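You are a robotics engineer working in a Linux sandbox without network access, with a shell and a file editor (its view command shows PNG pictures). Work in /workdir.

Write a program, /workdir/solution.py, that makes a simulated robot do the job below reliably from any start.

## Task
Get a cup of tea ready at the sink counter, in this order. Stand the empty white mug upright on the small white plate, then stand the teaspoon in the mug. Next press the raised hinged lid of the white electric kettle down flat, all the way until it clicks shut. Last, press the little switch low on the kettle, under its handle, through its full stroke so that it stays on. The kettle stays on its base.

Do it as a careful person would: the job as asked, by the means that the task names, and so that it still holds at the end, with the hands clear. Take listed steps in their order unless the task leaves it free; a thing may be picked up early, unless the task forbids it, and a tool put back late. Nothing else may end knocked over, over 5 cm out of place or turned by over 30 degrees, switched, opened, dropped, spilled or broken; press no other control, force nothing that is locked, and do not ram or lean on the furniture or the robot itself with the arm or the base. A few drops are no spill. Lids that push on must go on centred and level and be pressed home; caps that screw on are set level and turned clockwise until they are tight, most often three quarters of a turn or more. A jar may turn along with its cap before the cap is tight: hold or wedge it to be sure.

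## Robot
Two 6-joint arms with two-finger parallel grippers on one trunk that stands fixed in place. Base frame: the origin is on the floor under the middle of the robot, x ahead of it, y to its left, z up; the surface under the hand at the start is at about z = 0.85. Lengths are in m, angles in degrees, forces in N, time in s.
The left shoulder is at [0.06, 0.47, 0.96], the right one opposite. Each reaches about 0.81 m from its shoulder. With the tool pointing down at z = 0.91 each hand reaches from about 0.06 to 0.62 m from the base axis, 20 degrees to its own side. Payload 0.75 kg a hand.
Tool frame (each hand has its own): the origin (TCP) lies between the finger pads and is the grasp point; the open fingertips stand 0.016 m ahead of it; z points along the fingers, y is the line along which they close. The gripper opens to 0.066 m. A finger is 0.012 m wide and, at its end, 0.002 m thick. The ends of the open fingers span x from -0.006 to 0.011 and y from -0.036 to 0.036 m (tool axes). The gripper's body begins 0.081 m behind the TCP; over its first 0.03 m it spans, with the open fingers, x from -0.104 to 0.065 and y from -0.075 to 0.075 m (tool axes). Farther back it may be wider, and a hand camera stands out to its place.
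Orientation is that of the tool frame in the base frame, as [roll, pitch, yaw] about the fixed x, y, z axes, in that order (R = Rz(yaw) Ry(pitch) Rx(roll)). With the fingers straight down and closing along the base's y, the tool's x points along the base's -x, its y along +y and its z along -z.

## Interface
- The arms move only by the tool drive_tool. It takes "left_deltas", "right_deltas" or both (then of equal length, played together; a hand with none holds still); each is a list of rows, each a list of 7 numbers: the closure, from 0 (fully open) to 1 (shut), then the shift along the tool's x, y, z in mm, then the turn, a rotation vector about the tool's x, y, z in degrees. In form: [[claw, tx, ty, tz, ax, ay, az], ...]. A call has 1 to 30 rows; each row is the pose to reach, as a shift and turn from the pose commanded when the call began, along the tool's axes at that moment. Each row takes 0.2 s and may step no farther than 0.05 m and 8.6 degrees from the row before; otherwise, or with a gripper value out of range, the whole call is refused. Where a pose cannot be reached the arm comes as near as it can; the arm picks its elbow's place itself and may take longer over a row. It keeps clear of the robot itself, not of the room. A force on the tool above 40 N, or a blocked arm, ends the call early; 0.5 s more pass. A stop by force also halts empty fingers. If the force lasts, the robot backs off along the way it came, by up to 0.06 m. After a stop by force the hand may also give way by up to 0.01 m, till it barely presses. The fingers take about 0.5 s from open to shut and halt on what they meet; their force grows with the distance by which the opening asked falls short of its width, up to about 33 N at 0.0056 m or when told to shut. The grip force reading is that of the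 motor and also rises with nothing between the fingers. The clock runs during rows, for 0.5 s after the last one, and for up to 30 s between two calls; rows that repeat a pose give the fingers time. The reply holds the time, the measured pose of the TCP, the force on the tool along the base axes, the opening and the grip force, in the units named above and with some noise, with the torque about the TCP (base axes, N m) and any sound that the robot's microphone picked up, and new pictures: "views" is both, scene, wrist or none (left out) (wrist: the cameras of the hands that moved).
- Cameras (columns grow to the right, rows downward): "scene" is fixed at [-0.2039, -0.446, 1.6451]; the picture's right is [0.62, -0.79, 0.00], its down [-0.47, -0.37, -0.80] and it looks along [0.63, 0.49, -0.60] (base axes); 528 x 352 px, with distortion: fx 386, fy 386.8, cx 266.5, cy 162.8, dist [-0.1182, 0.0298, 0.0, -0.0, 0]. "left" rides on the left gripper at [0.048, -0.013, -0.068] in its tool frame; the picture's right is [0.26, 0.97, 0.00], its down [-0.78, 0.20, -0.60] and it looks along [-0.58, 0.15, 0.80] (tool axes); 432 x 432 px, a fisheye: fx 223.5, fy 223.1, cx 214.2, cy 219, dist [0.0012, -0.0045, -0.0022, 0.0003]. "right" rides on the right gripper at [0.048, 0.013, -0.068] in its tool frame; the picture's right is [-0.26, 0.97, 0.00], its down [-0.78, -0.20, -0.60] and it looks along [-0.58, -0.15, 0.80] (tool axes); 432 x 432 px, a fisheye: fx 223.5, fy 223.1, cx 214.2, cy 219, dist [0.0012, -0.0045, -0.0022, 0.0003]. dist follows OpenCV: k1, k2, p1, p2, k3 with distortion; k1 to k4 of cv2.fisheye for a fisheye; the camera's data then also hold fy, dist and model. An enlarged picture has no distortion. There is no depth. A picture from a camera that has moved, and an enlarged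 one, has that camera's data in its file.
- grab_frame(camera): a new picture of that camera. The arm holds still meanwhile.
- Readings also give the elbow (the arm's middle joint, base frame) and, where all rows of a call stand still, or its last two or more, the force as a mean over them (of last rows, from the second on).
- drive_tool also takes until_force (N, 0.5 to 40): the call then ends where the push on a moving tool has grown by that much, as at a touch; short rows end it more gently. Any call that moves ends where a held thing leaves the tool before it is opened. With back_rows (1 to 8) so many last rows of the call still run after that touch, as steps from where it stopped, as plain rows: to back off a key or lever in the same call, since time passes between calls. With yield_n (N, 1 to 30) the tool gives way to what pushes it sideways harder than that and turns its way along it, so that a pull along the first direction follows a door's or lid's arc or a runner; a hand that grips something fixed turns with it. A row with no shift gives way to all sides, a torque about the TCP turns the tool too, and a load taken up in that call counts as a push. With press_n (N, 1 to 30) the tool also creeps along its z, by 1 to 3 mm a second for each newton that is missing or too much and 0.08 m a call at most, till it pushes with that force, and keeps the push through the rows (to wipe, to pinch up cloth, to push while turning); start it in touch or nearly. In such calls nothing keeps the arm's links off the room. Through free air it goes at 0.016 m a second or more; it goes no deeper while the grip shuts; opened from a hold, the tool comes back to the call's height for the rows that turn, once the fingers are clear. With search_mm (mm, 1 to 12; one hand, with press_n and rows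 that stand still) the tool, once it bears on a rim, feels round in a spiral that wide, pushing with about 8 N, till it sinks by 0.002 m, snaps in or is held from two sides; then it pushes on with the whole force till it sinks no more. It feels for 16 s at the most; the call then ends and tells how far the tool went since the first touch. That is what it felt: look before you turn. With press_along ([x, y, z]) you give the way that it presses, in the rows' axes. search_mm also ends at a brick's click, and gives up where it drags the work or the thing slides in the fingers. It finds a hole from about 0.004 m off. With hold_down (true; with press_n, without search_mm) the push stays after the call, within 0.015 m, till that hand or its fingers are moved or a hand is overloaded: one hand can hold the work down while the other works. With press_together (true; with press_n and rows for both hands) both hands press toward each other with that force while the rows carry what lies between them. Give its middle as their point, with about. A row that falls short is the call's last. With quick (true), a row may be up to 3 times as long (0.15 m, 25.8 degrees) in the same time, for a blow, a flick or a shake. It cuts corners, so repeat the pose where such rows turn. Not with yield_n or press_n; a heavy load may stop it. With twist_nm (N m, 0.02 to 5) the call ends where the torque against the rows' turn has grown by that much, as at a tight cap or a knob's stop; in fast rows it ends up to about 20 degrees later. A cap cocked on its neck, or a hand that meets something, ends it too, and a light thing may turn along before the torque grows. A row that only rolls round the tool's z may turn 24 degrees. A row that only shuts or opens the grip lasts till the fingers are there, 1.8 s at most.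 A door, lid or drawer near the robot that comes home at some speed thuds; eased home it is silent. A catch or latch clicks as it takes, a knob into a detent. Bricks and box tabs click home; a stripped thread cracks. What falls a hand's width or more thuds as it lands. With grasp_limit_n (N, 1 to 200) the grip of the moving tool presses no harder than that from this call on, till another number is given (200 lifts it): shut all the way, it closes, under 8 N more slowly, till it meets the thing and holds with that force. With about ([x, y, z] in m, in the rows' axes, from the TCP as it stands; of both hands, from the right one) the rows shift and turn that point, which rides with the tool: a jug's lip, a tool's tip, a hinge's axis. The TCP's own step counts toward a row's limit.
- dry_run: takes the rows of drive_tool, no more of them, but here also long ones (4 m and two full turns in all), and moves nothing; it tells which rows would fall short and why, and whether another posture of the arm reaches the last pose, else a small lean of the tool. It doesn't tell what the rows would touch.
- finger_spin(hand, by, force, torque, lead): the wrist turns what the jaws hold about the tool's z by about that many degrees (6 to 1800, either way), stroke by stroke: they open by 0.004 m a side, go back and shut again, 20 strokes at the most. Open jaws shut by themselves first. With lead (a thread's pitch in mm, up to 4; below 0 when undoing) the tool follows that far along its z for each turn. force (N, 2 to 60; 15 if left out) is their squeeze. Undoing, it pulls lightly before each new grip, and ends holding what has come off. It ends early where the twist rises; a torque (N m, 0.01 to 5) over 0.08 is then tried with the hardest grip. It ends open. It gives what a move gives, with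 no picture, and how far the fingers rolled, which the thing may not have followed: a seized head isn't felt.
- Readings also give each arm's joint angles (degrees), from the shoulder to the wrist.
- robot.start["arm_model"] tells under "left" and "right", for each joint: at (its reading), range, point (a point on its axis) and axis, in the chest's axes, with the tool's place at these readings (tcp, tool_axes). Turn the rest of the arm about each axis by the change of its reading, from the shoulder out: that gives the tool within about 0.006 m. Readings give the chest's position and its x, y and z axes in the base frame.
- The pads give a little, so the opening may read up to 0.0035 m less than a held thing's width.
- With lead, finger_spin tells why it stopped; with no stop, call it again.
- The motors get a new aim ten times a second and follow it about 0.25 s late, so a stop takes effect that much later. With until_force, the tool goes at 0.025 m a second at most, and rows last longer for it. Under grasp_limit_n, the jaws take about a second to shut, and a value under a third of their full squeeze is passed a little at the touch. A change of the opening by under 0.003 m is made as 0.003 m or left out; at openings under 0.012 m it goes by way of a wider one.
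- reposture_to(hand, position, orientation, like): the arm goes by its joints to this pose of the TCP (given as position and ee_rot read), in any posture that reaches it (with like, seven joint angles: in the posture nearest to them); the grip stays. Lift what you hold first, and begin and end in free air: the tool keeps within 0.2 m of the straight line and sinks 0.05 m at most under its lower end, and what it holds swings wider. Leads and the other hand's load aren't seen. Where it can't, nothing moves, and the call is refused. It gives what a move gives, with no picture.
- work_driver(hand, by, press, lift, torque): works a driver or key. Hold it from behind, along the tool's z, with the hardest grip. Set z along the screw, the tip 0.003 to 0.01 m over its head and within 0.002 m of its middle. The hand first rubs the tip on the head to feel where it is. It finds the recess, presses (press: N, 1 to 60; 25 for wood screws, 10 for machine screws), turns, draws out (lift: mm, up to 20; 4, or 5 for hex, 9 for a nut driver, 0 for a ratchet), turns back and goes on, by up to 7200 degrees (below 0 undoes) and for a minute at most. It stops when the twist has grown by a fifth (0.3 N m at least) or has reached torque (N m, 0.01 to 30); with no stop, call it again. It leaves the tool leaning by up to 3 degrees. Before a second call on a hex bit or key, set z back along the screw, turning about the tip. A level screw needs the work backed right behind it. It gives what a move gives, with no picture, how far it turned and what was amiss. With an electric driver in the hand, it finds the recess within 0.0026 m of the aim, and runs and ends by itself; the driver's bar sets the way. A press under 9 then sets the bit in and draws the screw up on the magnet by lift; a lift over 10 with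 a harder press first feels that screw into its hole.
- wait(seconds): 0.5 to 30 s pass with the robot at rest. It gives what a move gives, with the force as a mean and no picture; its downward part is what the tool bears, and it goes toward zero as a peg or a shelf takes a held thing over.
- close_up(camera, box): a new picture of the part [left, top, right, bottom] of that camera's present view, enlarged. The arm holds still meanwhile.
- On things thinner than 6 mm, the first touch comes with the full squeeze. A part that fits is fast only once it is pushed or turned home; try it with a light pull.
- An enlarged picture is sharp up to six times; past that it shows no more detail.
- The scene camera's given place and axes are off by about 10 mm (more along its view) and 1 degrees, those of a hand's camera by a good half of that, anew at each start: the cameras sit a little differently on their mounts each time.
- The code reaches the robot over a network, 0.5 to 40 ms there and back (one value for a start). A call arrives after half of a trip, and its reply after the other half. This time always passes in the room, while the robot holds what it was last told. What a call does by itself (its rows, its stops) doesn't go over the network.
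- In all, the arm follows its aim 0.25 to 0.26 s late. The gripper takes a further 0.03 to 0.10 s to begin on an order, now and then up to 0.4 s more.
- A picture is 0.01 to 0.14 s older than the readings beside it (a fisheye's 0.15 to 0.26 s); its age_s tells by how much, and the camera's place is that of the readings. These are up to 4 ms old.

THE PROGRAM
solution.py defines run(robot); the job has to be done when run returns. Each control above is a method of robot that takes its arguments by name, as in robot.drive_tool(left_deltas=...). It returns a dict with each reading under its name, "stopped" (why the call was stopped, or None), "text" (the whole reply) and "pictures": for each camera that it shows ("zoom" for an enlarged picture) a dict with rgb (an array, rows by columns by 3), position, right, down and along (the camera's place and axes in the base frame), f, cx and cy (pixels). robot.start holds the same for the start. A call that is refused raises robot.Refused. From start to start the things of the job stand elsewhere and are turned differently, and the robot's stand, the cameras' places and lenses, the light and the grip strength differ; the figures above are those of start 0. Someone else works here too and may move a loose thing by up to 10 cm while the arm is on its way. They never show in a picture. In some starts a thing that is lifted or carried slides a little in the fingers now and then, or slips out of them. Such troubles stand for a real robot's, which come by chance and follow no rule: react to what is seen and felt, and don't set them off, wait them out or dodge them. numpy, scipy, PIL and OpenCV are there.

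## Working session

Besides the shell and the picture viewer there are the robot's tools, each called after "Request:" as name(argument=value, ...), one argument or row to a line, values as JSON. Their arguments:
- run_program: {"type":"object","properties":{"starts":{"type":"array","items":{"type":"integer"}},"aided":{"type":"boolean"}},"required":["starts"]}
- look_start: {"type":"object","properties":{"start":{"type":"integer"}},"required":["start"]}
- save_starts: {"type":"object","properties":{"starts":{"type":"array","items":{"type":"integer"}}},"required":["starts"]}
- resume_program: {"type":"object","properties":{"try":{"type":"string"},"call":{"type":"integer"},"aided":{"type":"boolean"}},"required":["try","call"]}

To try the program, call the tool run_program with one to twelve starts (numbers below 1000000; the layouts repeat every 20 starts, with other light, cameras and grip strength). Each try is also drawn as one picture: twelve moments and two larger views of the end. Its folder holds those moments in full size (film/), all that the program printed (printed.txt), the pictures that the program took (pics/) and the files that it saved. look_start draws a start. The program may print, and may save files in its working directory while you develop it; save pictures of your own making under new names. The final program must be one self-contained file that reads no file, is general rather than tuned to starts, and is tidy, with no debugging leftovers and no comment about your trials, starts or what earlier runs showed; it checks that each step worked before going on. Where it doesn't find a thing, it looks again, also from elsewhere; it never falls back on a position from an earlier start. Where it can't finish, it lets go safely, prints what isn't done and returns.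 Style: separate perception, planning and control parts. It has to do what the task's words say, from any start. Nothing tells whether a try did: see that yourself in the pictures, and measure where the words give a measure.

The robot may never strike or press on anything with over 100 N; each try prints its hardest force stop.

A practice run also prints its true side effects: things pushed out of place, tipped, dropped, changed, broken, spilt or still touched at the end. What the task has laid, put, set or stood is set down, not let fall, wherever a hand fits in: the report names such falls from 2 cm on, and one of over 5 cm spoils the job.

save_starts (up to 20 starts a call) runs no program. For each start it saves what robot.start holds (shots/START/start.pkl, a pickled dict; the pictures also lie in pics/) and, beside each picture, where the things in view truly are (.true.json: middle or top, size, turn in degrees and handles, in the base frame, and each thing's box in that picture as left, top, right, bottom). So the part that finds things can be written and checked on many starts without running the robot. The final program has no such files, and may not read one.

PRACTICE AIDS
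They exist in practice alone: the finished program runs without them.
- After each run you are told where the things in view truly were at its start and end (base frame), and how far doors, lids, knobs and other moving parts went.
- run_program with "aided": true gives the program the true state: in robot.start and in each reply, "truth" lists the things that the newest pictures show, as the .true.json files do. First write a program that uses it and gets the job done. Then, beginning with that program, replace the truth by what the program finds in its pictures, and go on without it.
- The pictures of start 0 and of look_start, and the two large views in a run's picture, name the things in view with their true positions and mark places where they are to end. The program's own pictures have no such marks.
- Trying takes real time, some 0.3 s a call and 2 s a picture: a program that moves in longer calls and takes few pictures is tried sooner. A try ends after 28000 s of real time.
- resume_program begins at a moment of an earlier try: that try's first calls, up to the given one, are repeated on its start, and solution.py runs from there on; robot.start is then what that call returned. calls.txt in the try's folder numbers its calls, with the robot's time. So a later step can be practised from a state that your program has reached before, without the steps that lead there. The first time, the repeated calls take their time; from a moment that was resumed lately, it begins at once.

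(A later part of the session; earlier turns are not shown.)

Request:
run_program(
  starts=[1001,1002,1003,1004,1005,1006,1007,1008,1009,1010],
)

```text
start 1001: the program ran to its end; ended at 313 s after 207 calls; force stops 0; side effects: none; picture: runs/029_start1001/film.png
truly, at the start (base frame, m): white mug middle [0.454, 0.143, 0.889], turned -40.0 degrees; small enamel plate middle [0.355, -0.099, 0.86], turned -124.0 degrees; teaspoon middle [0.437, -0.33, 0.853], turned -152.0 degrees; grounds mug top [0.44, 0.155, 0.856], turned -40.0 degrees; kettle lid middle [0.593, -0.125, 1.119], turned to 82.0 degrees (shut 0.0, open 82.0); kettle switch middle [0.602, -0.177, 0.889], turned to 0.0 degrees (shut 0.0, open 14.0); water jug middle [0.416, -0.6, 0.925], turned 0.0 degrees; sponge middle [0.281, -0.379, 0.87]; sink tap middle [0.603, 0.46, 1.053], turned to 0.0 degrees (shut 0.0, open 120.0); immersion heater middle [0.448, -0.48, 0.867], turned 180.0 degrees; coffee bean jar lid middle [0.26, -0.76, 0.964], turned -90.0 degrees; coffee bean jar middle [0.26, -0.76, 0.909], turned -90.0 degrees; sink blind winder middle [0.652, -0.426, 1.344], turned to 0.0 degrees (shut 0.0, open 1440.0); immersion heater plug middle [0.688, -0.55, 1.0], turned -90.0 degrees; kettle base plug middle [0.688, -0.36, 1.0], turned -90.0 degrees; immersion heater switch middle [0.67, -0.66, 0.993], turned to -0.0 degrees (shut 0.0, open 55.0)
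truly, at the end (base frame, m): white mug middle [0.367, -0.115, 0.894], turned -55.0 degrees; small enamel plate middle [0.355, -0.099, 0.859], turned -124.0 degrees; teaspoon middle [0.355, -0.082, 0.914], turned -90.0 degrees; grounds mug top [0.356, -0.1, 0.861], turned -55.0 degrees; kettle lid middle [0.586, -0.079, 1.065], turned to -0.0 degrees (shut 0.0, open 82.0); kettle switch middle [0.603, -0.176, 0.879], turned to 14.0 degrees (shut 0.0, open 14.0); water jug middle [0.416, -0.6, 0.925], turned 0.0 degrees; sponge middle [0.281, -0.379, 0.87]; sink tap middle [0.603, 0.46, 1.053], turned to 0.0 degrees (shut 0.0, open 120.0); immersion heater middle [0.448, -0.48, 0.867], turned 180.0 degrees; coffee bean jar lid middle [0.26, -0.76, 0.964], turned -90.0 degrees; coffee bean jar middle [0.26, -0.76, 0.909], turned -90.0 degrees; sink blind winder middle [0.652, -0.426, 1.344], turned to 0.0 degrees (shut 0.0, open 1440.0); immersion heater plug middle [0.688, -0.55, 1.0], turned -90.0 degrees; kettle base plug middle [0.688, -0.36, 1.0], turned -90.0 degrees; immersion heater switch middle [0.67, -0.66, 0.993], turned to -0.0 degrees (shut 0.0, open 55.0)
truly, parts that move: kettle lid turns from 0 (shut) to 82 (open) degrees: 82 at the start, -0 to 82 on the way, -0 at the end; kettle switch turns from 0 (shut) to 14 (open) degrees: 0 at the start, 0 to 14 on the way, 14 at the end; sink tap turns from 0 (shut) to 120 (open) degrees: 0 at the start, 0 to 0 on the way, 0 at the end; sink blind winder turns from 0 (shut) to 1440 (open) degrees: 0 at the start, 0 to 0 on the way, 0 at the end; immersion heater switch turns from 0 (shut) to 55 (open) degrees: -0 at the start, -0 to -0 on the way, -0 at the end
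Done: mug on the plate, spoon in the mug, lid shut, kettle on.

start 1002: the program ran to its end; ended at 387 s after 268 calls; force stops 0; side effects: none; picture: runs/029_start1002/film.png
truly, at the start (base frame, m): white mug middle [0.502, 0.073, 0.889], turned -69.0 degrees; small enamel plate middle [0.355, -0.184, 0.859], turned 158.0 degrees; teaspoon middle [0.499, -0.387, 0.853], turned 96.0 degrees; grounds mug top [0.495, 0.09, 0.856], turned -69.0 degrees; kettle lid middle [0.593, -0.175, 1.119], turned to 82.0 degrees (shut 0.0, open 82.0); kettle switch middle [0.602, -0.227, 0.889], turned to 0.0 degrees (shut 0.0, open 14.0); sponge middle [0.281, -0.429, 0.87]; water jug middle [0.416, -0.65, 0.925], turned 0.0 degrees; sink tap middle [0.603, 0.41, 1.053], turned to 0.0 degrees (shut 0.0, open 120.0); immersion heater middle [0.448, -0.53, 0.867], turned 180.0 degrees; coffee bean jar lid middle [0.26, -0.81, 0.964], turned -90.0 degrees; sink blind winder middle [0.652, -0.476, 1.344], turned to 0.0 degrees (shut 0.0, open 1440.0); kettle base plug middle [0.688, -0.41, 1.0], turned -90.0 degrees; immersion heater plug middle [0.688, -0.6, 1.0], turned -90.0 degrees; coffee bean jar middle [0.26, -0.81, 0.909], turned -90.0 degrees
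truly, at the end (base frame, m): white mug middle [0.359, -0.201, 0.894], turned -87.0 degrees; small enamel plate middle [0.355, -0.184, 0.859], turned 158.0 degrees; teaspoon middle [0.375, -0.184, 0.913], turned -176.0 degrees; grounds mug top [0.358, -0.183, 0.861], turned -87.0 degrees; kettle lid middle [0.584, -0.129, 1.066], turned to -0.0 degrees (shut 0.0, open 82.0); kettle switch middle [0.603, -0.226, 0.88], turned to 14.0 degrees (shut 0.0, open 14.0); sponge middle [0.281, -0.429, 0.87]; water jug middle [0.416, -0.65, 0.925], turned 0.0 degrees; sink tap middle [0.603, 0.41, 1.053], turned to 0.0 degrees (shut 0.0, open 120.0); immersion heater middle [0.448, -0.53, 0.867], turned 180.0 degrees; coffee bean jar lid middle [0.26, -0.81, 0.964], turned -90.0 degrees; sink blind winder middle [0.652, -0.476, 1.344], turned to 0.0 degrees (shut 0.0, open 1440.0); kettle base plug middle [0.688, -0.41, 1.0], turned -90.0 degrees; immersion heater plug middle [0.688, -0.6, 1.0], turned -90.0 degrees; coffee bean jar middle [0.26, -0.81, 0.909], turned -90.0 degrees
truly, parts that move: kettle lid turns from 0 (shut) to 82 (open) degrees: 82 at the start, -0 to 82 on the way, -0 at the end; kettle switch turns from 0 (shut) to 14 (open) degrees: 0 at the start, 0 to 14 on the way, 14 at the end; sink tap turns from 0 (shut) to 120 (open) degrees: 0 at the start, 0 to 0 on the way, 0 at the end; sink blind winder turns from 0 (shut) to 1440 (open) degrees: 0 at the start, 0 to 0 on the way, 0 at the end; immersion heater switch turns from 0 (shut) to 55 (open) degrees: -0 at the start, -0 to -0 on the way, -0 at the end; cutlery drawer slides from 0 (shut) to 351 (open) mm: 0 at the start, 0 to 0 on the way, 0 at the end
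Done: mug on the plate, spoon in the mug, lid shut, kettle on.

start 1003: the program ran to its end; ended at 363 s after 243 calls; force stops 0; side effects: none; picture: runs/029_start1003/film.png
truly, at the start (base frame, m): white mug middle [0.522, 0.111, 0.889], turned -12.0 degrees; small enamel plate middle [0.356, -0.017, 0.859], turned 127.0 degrees; teaspoon middle [0.449, -0.365, 0.853], turned -61.0 degrees; grounds mug top [0.504, 0.115, 0.856], turned -12.0 degrees; kettle lid middle [0.593, -0.125, 1.119], turned to 82.0 degrees (shut 0.0, open 82.0); kettle switch middle [0.602, -0.177, 0.889], turned to 0.0 degrees (shut 0.0, open 14.0); water jug middle [0.416, -0.6, 0.925], turned 0.0 degrees; sponge middle [0.281, -0.379, 0.87]; sink tap middle [0.603, 0.46, 1.053], turned to 0.0 degrees (shut 0.0, open 120.0); immersion heater middle [0.448, -0.48, 0.867], turned 180.0 degrees; coffee bean jar lid middle [0.26, -0.76, 0.964], turned -90.0 degrees; coffee bean jar middle [0.26, -0.76, 0.909], turned -90.0 degrees; sink blind winder middle [0.652, -0.426, 1.344], turned to 0.0 degrees (shut 0.0, open 1440.0); immersion heater plug middle [0.688, -0.55, 1.0], turned -90.0 degrees; kettle base plug middle [0.688, -0.36, 1.0], turned -90.0 degrees; immersion heater switch middle [0.67, -0.66, 0.993], turned to -0.0 degrees (shut 0.0, open 55.0)
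truly, at the end (base frame, m): white mug middle [0.371, -0.025, 0.894], turned -27.0 degrees; small enamel plate middle [0.356, -0.017, 0.859], turned 127.0 degrees; teaspoon middle [0.352, 0.005, 0.916], turned -82.0 degrees; grounds mug top [0.355, -0.016, 0.861], turned -27.0 degrees; kettle lid middle [0.586, -0.078, 1.065], turned to -0.0 degrees (shut 0.0, open 82.0); kettle switch middle [0.604, -0.175, 0.88], turned to 14.0 degrees (shut 0.0, open 14.0); water jug middle [0.416, -0.6, 0.925], turned 0.0 degrees; sponge middle [0.281, -0.379, 0.87]; sink tap middle [0.603, 0.46, 1.053], turned to 0.0 degrees (shut 0.0, open 120.0); immersion heater middle [0.448, -0.48, 0.867], turned 180.0 degrees; coffee bean jar lid middle [0.26, -0.76, 0.964], turned -90.0 degrees; coffee bean jar middle [0.26, -0.76, 0.909], turned -90.0 degrees; sink blind winder middle [0.652, -0.426, 1.344], turned to 0.0 degrees (shut 0.0, open 1440.0); immersion heater plug middle [0.688, -0.55, 1.0], turned -90.0 degrees; kettle base plug middle [0.688, -0.36, 1.0], turned -90.0 degrees; immersion heater switch middle [0.67, -0.66, 0.993], turned to -0.0 degrees (shut 0.0, open 55.0)
truly, parts that move: kettle lid turns from 0 (shut) to 82 (open) degrees: 82 at the start, -0 to 82 on the way, -0 at the end; kettle switch turns from 0 (shut) to 14 (open) degrees: 0 at the start, 0 to 14 on the way, 14 at the end; sink tap turns from 0 (shut) to 120 (open) degrees: 0 at the start, 0 to 0 on the way, 0 at the end; sink blind winder turns from 0 (shut) to 1440 (open) degrees: 0 at the start, 0 to 0 on the way, 0 at the end; immersion heater switch turns from 0 (shut) to 55 (open) degrees: -0 at the start, -0 to -0 on the way, -0 at the end; coffee mill crank turns from 0 (shut) to 360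 (open) degrees: 0 at the start, 0 to 0 on the way, 0 at the end
Beginning this step again, because the right arm met something, or lost what it held.
Done: mug on the plate, spoon in the mug, lid shut, kettle on.

start 1004: the program ran to its end; ended at 295 s after 198 calls; force stops 0; side effects: none; picture: runs/029_start1004/film.png
truly, at the start (base frame, m): white mug middle [0.371, 0.198, 0.889], turned -38.0 degrees; small enamel plate middle [0.353, -0.049, 0.86], turned -47.0 degrees; teaspoon middle [0.468, -0.306, 0.853], turned -71.0 degrees; grounds mug top [0.356, 0.209, 0.856], turned -38.0 degrees; kettle lid middle [0.593, -0.125, 1.119], turned to 82.0 degrees (shut 0.0, open 82.0); kettle switch middle [0.602, -0.177, 0.889], turned to 0.0 degrees (shut 0.0, open 14.0); water jug middle [0.416, -0.6, 0.925], turned 0.0 degrees; sponge middle [0.281, -0.379, 0.87]; sink tap middle [0.603, 0.46, 1.053], turned to 0.0 degrees (shut 0.0, open 120.0); immersion heater middle [0.448, -0.48, 0.867], turned 180.0 degrees; coffee bean jar lid middle [0.26, -0.76, 0.964], turned -90.0 degrees; coffee bean jar middle [0.26, -0.76, 0.909], turned -90.0 degrees; sink blind winder middle [0.652, -0.426, 1.344], turned to 0.0 degrees (shut 0.0, open 1440.0); immersion heater plug middle [0.688, -0.55, 1.0], turned -90.0 degrees; kettle base plug middle [0.688, -0.36, 1.0], turned -90.0 degrees; immersion heater switch middle [0.67, -0.66, 0.993], turned to -0.0 degrees (shut 0.0, open 55.0)
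truly, at the end (base frame, m): white mug middle [0.365, -0.064, 0.894], turned -57.0 degrees; small enamel plate middle [0.354, -0.049, 0.86], turned -46.0 degrees; teaspoon middle [0.353, -0.03, 0.915], turned -85.0 degrees; grounds mug top [0.355, -0.048, 0.861], turned -57.0 degrees; kettle lid middle [0.587, -0.08, 1.065], turned to -0.0 degrees (shut 0.0, open 82.0); kettle switch middle [0.601, -0.177, 0.879], turned to 14.0 degrees (shut 0.0, open 14.0); water jug middle [0.416, -0.6, 0.925], turned 0.0 degrees; sponge middle [0.281, -0.379, 0.87]; sink tap middle [0.603, 0.46, 1.053], turned to 0.0 degrees (shut 0.0, open 120.0); immersion heater middle [0.448, -0.48, 0.867], turned 180.0 degrees; coffee bean jar lid middle [0.26, -0.76, 0.964], turned -90.0 degrees; coffee bean jar middle [0.26, -0.76, 0.909], turned -90.0 degrees; sink blind winder middle [0.652, -0.426, 1.344], turned to 0.0 degrees (shut 0.0, open 1440.0); immersion heater plug middle [0.688, -0.55, 1.0], turned -90.0 degrees; kettle base plug middle [0.688, -0.36, 1.0], turned -90.0 degrees; immersion heater switch middle [0.67, -0.66, 0.993], turned to -0.0 degrees (shut 0.0, open 55.0)
truly, parts that move: kettle lid turns from 0 (shut) to 82 (open) degrees: 82 at the start, -0 to 82 on the way, -0 at the end; kettle switch turns from 0 (shut) to 14 (open) degrees: 0 at the start, 0 to 14 on the way, 14 at the end; sink tap turns from 0 (shut) to 120 (open) degrees: 0 at the start, 0 to 0 on the way, 0 at the end; sink blind winder turns from 0 (shut) to 1440 (open) degrees: 0 at the start, 0 to 0 on the way, 0 at the end; immersion heater switch turns from 0 (shut) to 55 (open) degrees: -0 at the start, -0 to -0 on the way, -0 at the end
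Done: mug on the plate, spoon in the mug, lid shut, kettle on.

start 1005: the program ran to its end; ended at 350 s after 223 calls; force stops 0; side effects: none; picture: runs/029_start1005/film.png
truly, at the start (base frame, m): white mug middle [0.5, 0.181, 0.889], turned -91.0 degrees; small enamel plate middle [0.355, 0.035, 0.859], turned -76.0 degrees; teaspoon middle [0.445, -0.275, 0.853], turned 3.0 degrees; grounds mug top [0.5, 0.2, 0.856], turned -91.0 degrees; kettle lid middle [0.593, -0.075, 1.119], turned to 82.0 degrees (shut 0.0, open 82.0); kettle switch middle [0.602, -0.127, 0.889], turned to 0.0 degrees (shut 0.0, open 14.0); water jug middle [0.416, -0.55, 0.925], turned 0.0 degrees; coffee bean jar lid middle [0.26, -0.71, 0.964], turned -90.0 degrees; sponge middle [0.281, -0.329, 0.87]; sink tap middle [0.603, 0.51, 1.053], turned to 0.0 degrees (shut 0.0, open 120.0); immersion heater middle [0.448, -0.43, 0.867], turned 180.0 degrees; coffee bean jar middle [0.26, -0.71, 0.909], turned -90.0 degrees; sink blind winder middle [0.652, -0.376, 1.344], turned to 0.0 degrees (shut 0.0, open 1440.0); immersion heater plug middle [0.688, -0.5, 1.0], turned -90.0 degrees; ground coffee jar lid middle [0.25, -0.82, 0.934], turned -90.0 degrees; immersion heater switch middle [0.67, -0.61, 0.993], turned to -0.0 degrees (shut 0.0, open 55.0)
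truly, at the end (base frame, m): white mug middle [0.35, 0.017, 0.894], turned -115.0 degrees; small enamel plate middle [0.355, 0.035, 0.859], turned -76.0 degrees; teaspoon middle [0.353, 0.054, 0.915], turned -78.0 degrees; grounds mug top [0.357, 0.034, 0.861], turned -115.0 degrees; kettle lid middle [0.587, -0.026, 1.065], turned to -0.0 degrees (shut 0.0, open 82.0); kettle switch middle [0.606, -0.124, 0.88], turned to 14.0 degrees (shut 0.0, open 14.0); water jug middle [0.416, -0.55, 0.925], turned 0.0 degrees; coffee bean jar lid middle [0.26, -0.71, 0.964], turned -90.0 degrees; sink tap middle [0.603, 0.51, 1.053], turned to 0.0 degrees (shut 0.0, open 120.0); sponge middle [0.281, -0.329, 0.87]; immersion heater middle [0.448, -0.43, 0.867], turned 180.0 degrees; coffee bean jar middle [0.26, -0.71, 0.909], turned -90.0 degrees; sink blind winder middle [0.652, -0.376, 1.344], turned to 0.0 degrees (shut 0.0, open 1440.0); immersion heater plug middle [0.688, -0.5, 1.0], turned -90.0 degrees; ground coffee jar lid middle [0.25, -0.82, 0.934], turned -90.0 degrees; immersion heater switch middle [0.67, -0.61, 0.993], turned to -0.0 degrees (shut 0.0, open 55.0)
truly, parts that move: kettle lid turns from 0 (shut) to 82 (open) degrees: 82 at the start, -0 to 82 on the way, -0 at the end; kettle switch turns from 0 (shut) to 14 (open) degrees: 0 at the start, 0 to 14 on the way, 14 at the end; sink tap turns from 0 (shut) to 120 (open) degrees: 0 at the start, 0 to 0 on the way, 0 at the end; sink blind winder turns from 0 (shut) to 1440 (open) degrees: 0 at the start, 0 to 0 on the way, 0 at the end; immersion heater switch turns from 0 (shut) to 55 (open) degrees: -0 at the start, -0 to -0 on the way, -0 at the end; coffee mill crank turns from 0 (shut)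 to 360 (open) degrees: 0 at the start, 0 to 0 on the way, 0 at the end
Beginning this step again, because the mug is not where it was.
Done: mug on the plate, spoon in the mug, lid shut, kettle on.

start 1006: the program ran to its end; ended at 317 s after 212 calls; force stops 0; side effects: none; picture: runs/029_start1006/film.png
truly, at the start (base frame, m): white mug middle [0.458, 0.108, 0.889], turned -139.0 degrees; small enamel plate middle [0.354, -0.073, 0.86], turned 14.0 degrees; teaspoon middle [0.382, -0.262, 0.853], turned 5.0 degrees; grounds mug top [0.472, 0.12, 0.856], turned -139.0 degrees; kettle lid middle [0.593, -0.125, 1.119], turned to 82.0 degrees (shut 0.0, open 82.0); kettle switch middle [0.602, -0.177, 0.889], turned to 0.0 degrees (shut 0.0, open 14.0); water jug middle [0.416, -0.6, 0.925], turned 0.0 degrees; sponge middle [0.281, -0.379, 0.87]; sink tap middle [0.603, 0.46, 1.053], turned to 0.0 degrees (shut 0.0, open 120.0); immersion heater middle [0.448, -0.48, 0.867], turned 180.0 degrees; coffee bean jar lid middle [0.26, -0.76, 0.964], turned -90.0 degrees; coffee bean jar middle [0.26, -0.76, 0.909], turned -90.0 degrees; sink blind winder middle [0.652, -0.426, 1.344], turned to 0.0 degrees (shut 0.0, open 1440.0); immersion heater plug middle [0.688, -0.55, 1.0], turned -90.0 degrees; kettle base plug middle [0.688, -0.36, 1.0], turned -90.0 degrees; immersion heater switch middle [0.67, -0.66, 0.993], turned to -0.0 degrees (shut 0.0, open 55.0)
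truly, at the end (base frame, m): white mug middle [0.338, -0.078, 0.894], turned -160.0 degrees; small enamel plate middle [0.355, -0.073, 0.859], turned 14.0 degrees; teaspoon middle [0.354, -0.052, 0.915], turned -87.0 degrees; grounds mug top [0.355, -0.072, 0.861], turned -160.0 degrees; kettle lid middle [0.586, -0.076, 1.065], turned to -0.0 degrees (shut 0.0, open 82.0); kettle switch middle [0.604, -0.173, 0.879], turned to 14.0 degrees (shut 0.0, open 14.0); water jug middle [0.416, -0.6, 0.925], turned 0.0 degrees; sponge middle [0.281, -0.379, 0.87]; sink tap middle [0.603, 0.46, 1.053], turned to 0.0 degrees (shut 0.0, open 120.0); immersion heater middle [0.448, -0.48, 0.867], turned 180.0 degrees; coffee bean jar lid middle [0.26, -0.76, 0.964], turned -90.0 degrees; coffee bean jar middle [0.26, -0.76, 0.909], turned -90.0 degrees; sink blind winder middle [0.652, -0.426, 1.344], turned to 0.0 degrees (shut 0.0, open 1440.0); immersion heater plug middle [0.688, -0.55, 1.0], turned -90.0 degrees; kettle base plug middle [0.688, -0.36, 1.0], turned -90.0 degrees; immersion heater switch middle [0.67, -0.66, 0.993], turned to -0.0 degrees (shut 0.0, open 55.0)
truly, parts that move: kettle lid turns from 0 (shut) to 82 (open) degrees: 82 at the start, -0 to 82 on the way, -0 at the end; kettle switch turns from 0 (shut) to 14 (open) degrees: 0 at the start, 0 to 14 on the way, 14 at the end; sink tap turns from 0 (shut) to 120 (open) degrees: 0 at the start, 0 to 0 on the way, 0 at the end; sink blind winder turns from 0 (shut) to 1440 (open) degrees: 0 at the start, 0 to 0 on the way, 0 at the end; immersion heater switch turns from 0 (shut) to 55 (open) degrees: -0 at the start, -0 to -0 on the way, -0 at the end
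Done: mug on the plate, spoon in the mug, lid shut, kettle on.

start 1007: the program ran to its end; ended at 372 s after 241 calls; force stops 0; side effects: none; picture: runs/029_start1007/film.png
truly, at the start (base frame, m): white mug middle [0.514, 0.148, 0.889], turned -90.0 degrees; small enamel plate middle [0.352, -0.018, 0.861], turned 117.0 degrees; teaspoon middle [0.466, -0.323, 0.853], turned -122.0 degrees; grounds mug top [0.514, 0.167, 0.856], turned -90.0 degrees; kettle lid middle [0.593, -0.075, 1.119], turned to 82.0 degrees (shut 0.0, open 82.0); kettle switch middle [0.602, -0.127, 0.889], turned to 0.0 degrees (shut 0.0, open 14.0); water jug middle [0.416, -0.55, 0.925], turned 0.0 degrees; coffee bean jar lid middle [0.26, -0.71, 0.964], turned -90.0 degrees; sponge middle [0.281, -0.329, 0.87]; sink tap middle [0.603, 0.51, 1.053], turned to 0.0 degrees (shut 0.0, open 120.0); immersion heater middle [0.448, -0.43, 0.867], turned 180.0 degrees; coffee bean jar middle [0.26, -0.71, 0.909], turned -90.0 degrees; sink blind winder middle [0.652, -0.376, 1.344], turned to 0.0 degrees (shut 0.0, open 1440.0); immersion heater plug middle [0.688, -0.5, 1.0], turned -90.0 degrees; ground coffee jar lid middle [0.25, -0.82, 0.934], turned -90.0 degrees; immersion heater switch middle [0.67, -0.61, 0.993], turned to -0.0 degrees (shut 0.0, open 55.0)
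truly, at the end (base frame, m): white mug middle [0.348, -0.036, 0.896], turned -109.0 degrees; small enamel plate middle [0.352, -0.018, 0.861], turned 117.0 degrees; teaspoon middle [0.353, -0.006, 0.912], turned -82.0 degrees; grounds mug top [0.353, -0.018, 0.862], turned -109.0 degrees; kettle lid middle [0.585, -0.028, 1.065], turned to -0.0 degrees (shut 0.0, open 82.0); kettle switch middle [0.602, -0.125, 0.879], turned to 14.0 degrees (shut 0.0, open 14.0); water jug middle [0.416, -0.55, 0.925], turned 0.0 degrees; sink tap middle [0.603, 0.51, 1.053], turned to 0.0 degrees (shut 0.0, open 120.0); coffee bean jar lid middle [0.26, -0.71, 0.964], turned -90.0 degrees; sponge middle [0.281, -0.329, 0.87]; immersion heater middle [0.448, -0.43, 0.867], turned 180.0 degrees; coffee bean jar middle [0.26, -0.71, 0.909], turned -90.0 degrees; sink blind winder middle [0.652, -0.376, 1.344], turned to 0.0 degrees (shut 0.0, open 1440.0); immersion heater plug middle [0.688, -0.5, 1.0], turned -90.0 degrees; ground coffee jar lid middle [0.25, -0.82, 0.934], turned -90.0 degrees; immersion heater switch middle [0.67, -0.61, 0.993], turned to -0.0 degrees (shut 0.0, open 55.0)
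truly, parts that move: kettle lid turns from 0 (shut) to 82 (open) degrees: 82 at the start, -0 to 82 on the way, -0 at the end; kettle switch turns from 0 (shut) to 14 (open) degrees: 0 at the start, 0 to 14 on the way, 14 at the end; sink tap turns from 0 (shut) to 120 (open) degrees: 0 at the start, 0 to 0 on the way, 0 at the end; sink blind winder turns from 0 (shut) to 1440 (open) degrees: 0 at the start, 0 to 0 on the way, 0 at the end; immersion heater switch turns from 0 (shut) to 55 (open) degrees: -0 at the start, -0 to -0 on the way, -0 at the end
Beginning this step again, because the spoon is not where it was.
Done: mug on the plate, spoon in the mug, lid shut, kettle on.

start 1008: the program ran to its end; ended at 330 s after 223 calls; force stops 0; side effects: none; picture: runs/029_start1008/film.png
truly, at the start (base frame, m): white mug middle [0.546, 0.112, 0.889], turned -163.0 degrees; small enamel plate middle [0.357, -0.065, 0.859], turned -45.0 degrees; teaspoon middle [0.476, -0.234, 0.853], turned -32.0 degrees; grounds mug top [0.564, 0.117, 0.856], turned -163.0 degrees; kettle lid middle [0.593, -0.125, 1.119], turned to 82.0 degrees (shut 0.0, open 82.0); kettle switch middle [0.602, -0.177, 0.889], turned to 0.0 degrees (shut 0.0, open 14.0); water jug middle [0.416, -0.6, 0.925], turned 0.0 degrees; sponge middle [0.281, -0.379, 0.87]; sink tap middle [0.603, 0.46, 1.053], turned to 0.0 degrees (shut 0.0, open 120.0); immersion heater middle [0.448, -0.48, 0.867], turned 180.0 degrees; coffee bean jar lid middle [0.26, -0.76, 0.964], turned -90.0 degrees; coffee bean jar middle [0.26, -0.76, 0.909], turned -90.0 degrees; sink blind winder middle [0.652, -0.426, 1.344], turned to 0.0 degrees (shut 0.0, open 1440.0); immersion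 heater plug middle [0.688, -0.55, 1.0], turned -90.0 degrees; kettle base plug middle [0.688, -0.36, 1.0], turned -90.0 degrees; immersion heater switch middle [0.67, -0.66, 0.993], turned to -0.0 degrees (shut 0.0, open 55.0)
truly, at the end (base frame, m): white mug middle [0.34, -0.062, 0.894], turned 172.0 degrees; small enamel plate middle [0.357, -0.065, 0.859], turned -45.0 degrees; teaspoon middle [0.357, -0.048, 0.913], turned -87.0 degrees; grounds mug top [0.358, -0.065, 0.861], turned 172.0 degrees; kettle lid middle [0.583, -0.078, 1.065], turned to -0.0 degrees (shut 0.0, open 82.0); kettle switch middle [0.602, -0.175, 0.88], turned to 14.0 degrees (shut 0.0, open 14.0); water jug middle [0.416, -0.6, 0.925], turned 0.0 degrees; sponge middle [0.281, -0.379, 0.87]; sink tap middle [0.603, 0.46, 1.053], turned to 0.0 degrees (shut 0.0, open 120.0); immersion heater middle [0.448, -0.48, 0.867], turned 180.0 degrees; coffee bean jar lid middle [0.26, -0.76, 0.964], turned -90.0 degrees; coffee bean jar middle [0.26, -0.76, 0.909], turned -90.0 degrees; sink blind winder middle [0.652, -0.426, 1.344], turned to 0.0 degrees (shut 0.0, open 1440.0); immersion heater plug middle [0.688, -0.55, 1.0], turned -90.0 degrees; kettle base plug middle [0.688, -0.36, 1.0], turned -90.0 degrees; immersion heater switch middle [0.67, -0.66, 0.993], turned to -0.0 degrees (shut 0.0, open 55.0)
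truly, parts that move: kettle lid turns from 0 (shut) to 82 (open) degrees: 82 at the start, -0 to 82 on the way, -0 at the end; kettle switch turns from 0 (shut) to 14 (open) degrees: 0 at the start, 0 to 14 on the way, 14 at the end; sink tap turns from 0 (shut) to 120 (open) degrees: 0 at the start, 0 to 0 on the way, 0 at the end; sink blind winder turns from 0 (shut) to 1440 (open) degrees: 0 at the start, 0 to 0 on the way, 0 at the end; immersion heater switch turns from 0 (shut) to 55 (open) degrees: -0 at the start, -0 to -0 on the way, -0 at the end
Done: mug on the plate, spoon in the mug, lid shut, kettle on.

start 1009: the program ran to its end; ended at 335 s after 229 calls; force stops 0; side effects: none; picture: runs/029_start1009/film.png
truly, at the start (base frame, m): white mug middle [0.44, 0.177, 0.889], turned 167.0 degrees; small enamel plate middle [0.355, 0.026, 0.859], turned 121.0 degrees; teaspoon middle [0.487, -0.328, 0.853], turned 77.0 degrees; grounds mug top [0.458, 0.173, 0.856], turned 167.0 degrees; kettle lid middle [0.593, -0.125, 1.119], turned to 82.0 degrees (shut 0.0, open 82.0); kettle switch middle [0.602, -0.177, 0.889], turned to 0.0 degrees (shut 0.0, open 14.0); water jug middle [0.416, -0.6, 0.925], turned 0.0 degrees; sponge middle [0.281, -0.379, 0.87]; sink tap middle [0.603, 0.46, 1.053], turned to 0.0 degrees (shut 0.0, open 120.0); immersion heater middle [0.448, -0.48, 0.867], turned 180.0 degrees; coffee bean jar lid middle [0.26, -0.76, 0.964], turned -90.0 degrees; coffee bean jar middle [0.26, -0.76, 0.909], turned -90.0 degrees; sink blind winder middle [0.652, -0.426, 1.344], turned to 0.0 degrees (shut 0.0, open 1440.0); immersion heater plug middle [0.688, -0.55, 1.0], turned -90.0 degrees; kettle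 base plug middle [0.688, -0.36, 1.0], turned -90.0 degrees; immersion heater switch middle [0.67, -0.66, 0.993], turned to -0.0 degrees (shut 0.0, open 55.0)
truly, at the end (base frame, m): white mug middle [0.338, 0.036, 0.894], turned 148.0 degrees; small enamel plate middle [0.355, 0.026, 0.859], turned 121.0 degrees; teaspoon middle [0.37, 0.033, 0.913], turned -156.0 degrees; grounds mug top [0.354, 0.026, 0.861], turned 148.0 degrees; kettle lid middle [0.585, -0.078, 1.065], turned to -0.0 degrees (shut 0.0, open 82.0); kettle switch middle [0.604, -0.175, 0.88], turned to 14.0 degrees (shut 0.0, open 14.0); water jug middle [0.416, -0.6, 0.925], turned 0.0 degrees; sponge middle [0.281, -0.379, 0.87]; sink tap middle [0.603, 0.46, 1.053], turned to 0.0 degrees (shut 0.0, open 120.0); immersion heater middle [0.448, -0.48, 0.867], turned 180.0 degrees; coffee bean jar lid middle [0.26, -0.76, 0.964], turned -90.0 degrees; coffee bean jar middle [0.26, -0.76, 0.909], turned -90.0 degrees; sink blind winder middle [0.652, -0.426, 1.344], turned to 0.0 degrees (shut 0.0, open 1440.0); immersion heater plug middle [0.688, -0.55, 1.0], turned -90.0 degrees; kettle base plug middle [0.688, -0.36, 1.0], turned -90.0 degrees; immersion heater switch middle [0.67, -0.66, 0.993], turned to -0.0 degrees (shut 0.0, open 55.0)
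truly, parts that move: kettle lid turns from 0 (shut) to 82 (open) degrees: 82 at the start, -0 to 82 on the way, -0 at the end; kettle switch turns from 0 (shut) to 14 (open) degrees: 0 at the start, 0 to 14 on the way, 14 at the end; sink tap turns from 0 (shut) to 120 (open) degrees: 0 at the start, 0 to 0 on the way, 0 at the end; sink blind winder turns from 0 (shut) to 1440 (open) degrees: 0 at the start, 0 to 0 on the way, 0 at the end; immersion heater switch turns from 0 (shut) to 55 (open) degrees: -0 at the start, -0 to -0 on the way, -0 at the end
Beginning this step again, because the mug is not where it was.
Done: mug on the plate, spoon in the mug, lid shut, kettle on.

start 1010: the program ran to its end; ended at 404 s after 269 calls; force stops 0; side effects: none; picture: runs/029_start1010/film.png
truly, at the start (base frame, m): white mug middle [0.529, 0.204, 0.889], turned 22.0 degrees; small enamel plate middle [0.354, -0.145, 0.859], turned -115.0 degrees; teaspoon middle [0.493, -0.265, 0.853], turned -158.0 degrees; grounds mug top [0.512, 0.197, 0.856], turned 22.0 degrees; kettle lid middle [0.593, -0.125, 1.119], turned to 82.0 degrees (shut 0.0, open 82.0); kettle switch middle [0.602, -0.177, 0.889], turned to 0.0 degrees (shut 0.0, open 14.0); water jug middle [0.416, -0.6, 0.925], turned 0.0 degrees; sponge middle [0.281, -0.379, 0.87]; sink tap middle [0.603, 0.46, 1.053], turned to 0.0 degrees (shut 0.0, open 120.0); immersion heater middle [0.448, -0.48, 0.867], turned 180.0 degrees; coffee bean jar lid middle [0.26, -0.76, 0.964], turned -90.0 degrees; coffee bean jar middle [0.26, -0.76, 0.909], turned -90.0 degrees; sink blind winder middle [0.652, -0.426, 1.344], turned to 0.0 degrees (shut 0.0, open 1440.0); immersion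 heater plug middle [0.688, -0.55, 1.0], turned -90.0 degrees; kettle base plug middle [0.688, -0.36, 1.0], turned -90.0 degrees; immersion heater switch middle [0.67, -0.66, 0.993], turned to -0.0 degrees (shut 0.0, open 55.0)
truly, at the end (base frame, m): white mug middle [0.372, -0.148, 0.894], turned -17.0 degrees; small enamel plate middle [0.354, -0.145, 0.859], turned -115.0 degrees; teaspoon middle [0.378, -0.139, 0.919], turned -173.0 degrees; grounds mug top [0.354, -0.143, 0.861], turned -17.0 degrees; kettle lid middle [0.585, -0.079, 1.065], turned to -0.0 degrees (shut 0.0, open 82.0); kettle switch middle [0.601, -0.176, 0.879], turned to 14.0 degrees (shut 0.0, open 14.0); water jug middle [0.416, -0.6, 0.925], turned 0.0 degrees; sponge middle [0.281, -0.379, 0.87]; sink tap middle [0.603, 0.46, 1.053], turned to 0.0 degrees (shut 0.0, open 120.0); immersion heater middle [0.448, -0.48, 0.867], turned 180.0 degrees; coffee bean jar lid middle [0.26, -0.76, 0.964], turned -90.0 degrees; sink blind winder middle [0.652, -0.426, 1.344], turned to 0.0 degrees (shut 0.0, open 1440.0); coffee bean jar middle [0.26, -0.76, 0.909], turned -90.0 degrees; immersion heater plug middle [0.688, -0.55, 1.0], turned -90.0 degrees; kettle base plug middle [0.688, -0.36, 1.0], turned -90.0 degrees; immersion heater switch middle [0.67, -0.66, 0.993], turned to -0.0 degrees (shut 0.0, open 55.0)
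truly, parts that move: kettle lid turns from 0 (shut) to 82 (open) degrees: 82 at the start, -0 to 82 on the way, -0 at the end; kettle switch turns from 0 (shut) to 14 (open) degrees: 0 at the start, 0 to 14 on the way, 14 at the end; sink tap turns from 0 (shut) to 120 (open) degrees: 0 at the start, 0 to 0 on the way, 0 at the end; sink blind winder turns from 0 (shut) to 1440 (open) degrees: 0 at the start, 0 to 0 on the way, 0 at the end; immersion heater switch turns from 0 (shut) to 55 (open) degrees: -0 at the start, -0 to -0 on the way, -0 at the end
Done: mug on the plate, spoon in the mug, lid shut, kettle on.
```

View /workdir/runs/029_start1003/film.png

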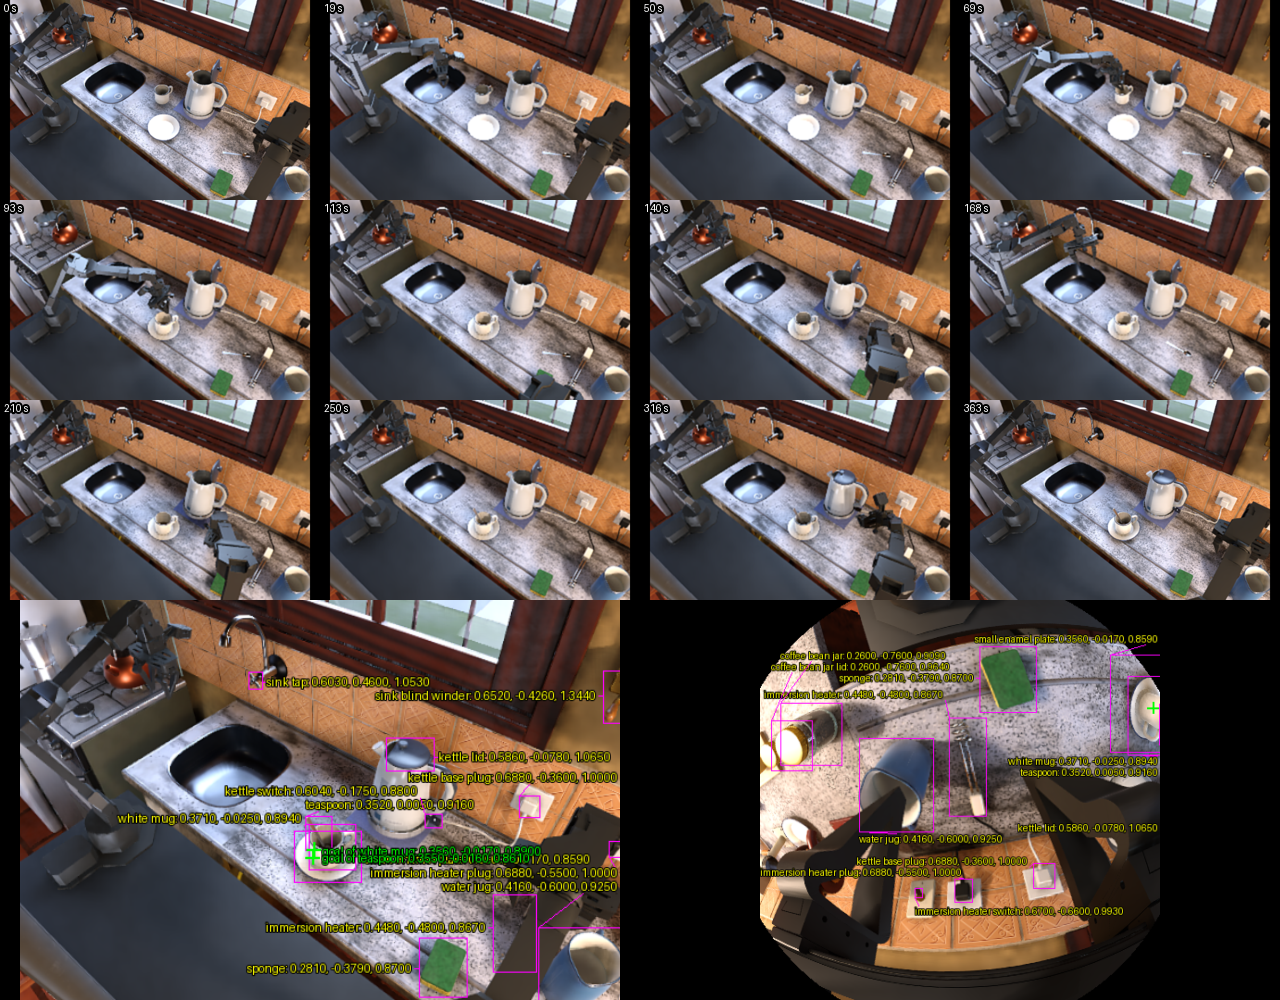

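```bash
cd /workdir && head -3 runs/029_start1003/calls.txt | cut -c1-200; grep -n -i -B2 "left the\|stopped" runs/029_start1003/calls.txt | cut -c1-220; ls runs/029_start1003
```

```text
1 1.4 s drive_tool
2 3.5 s drive_tool
3 4.2 s drive_tool
calls.txt
film
film.png
pics
printed.txt
solution.py
```

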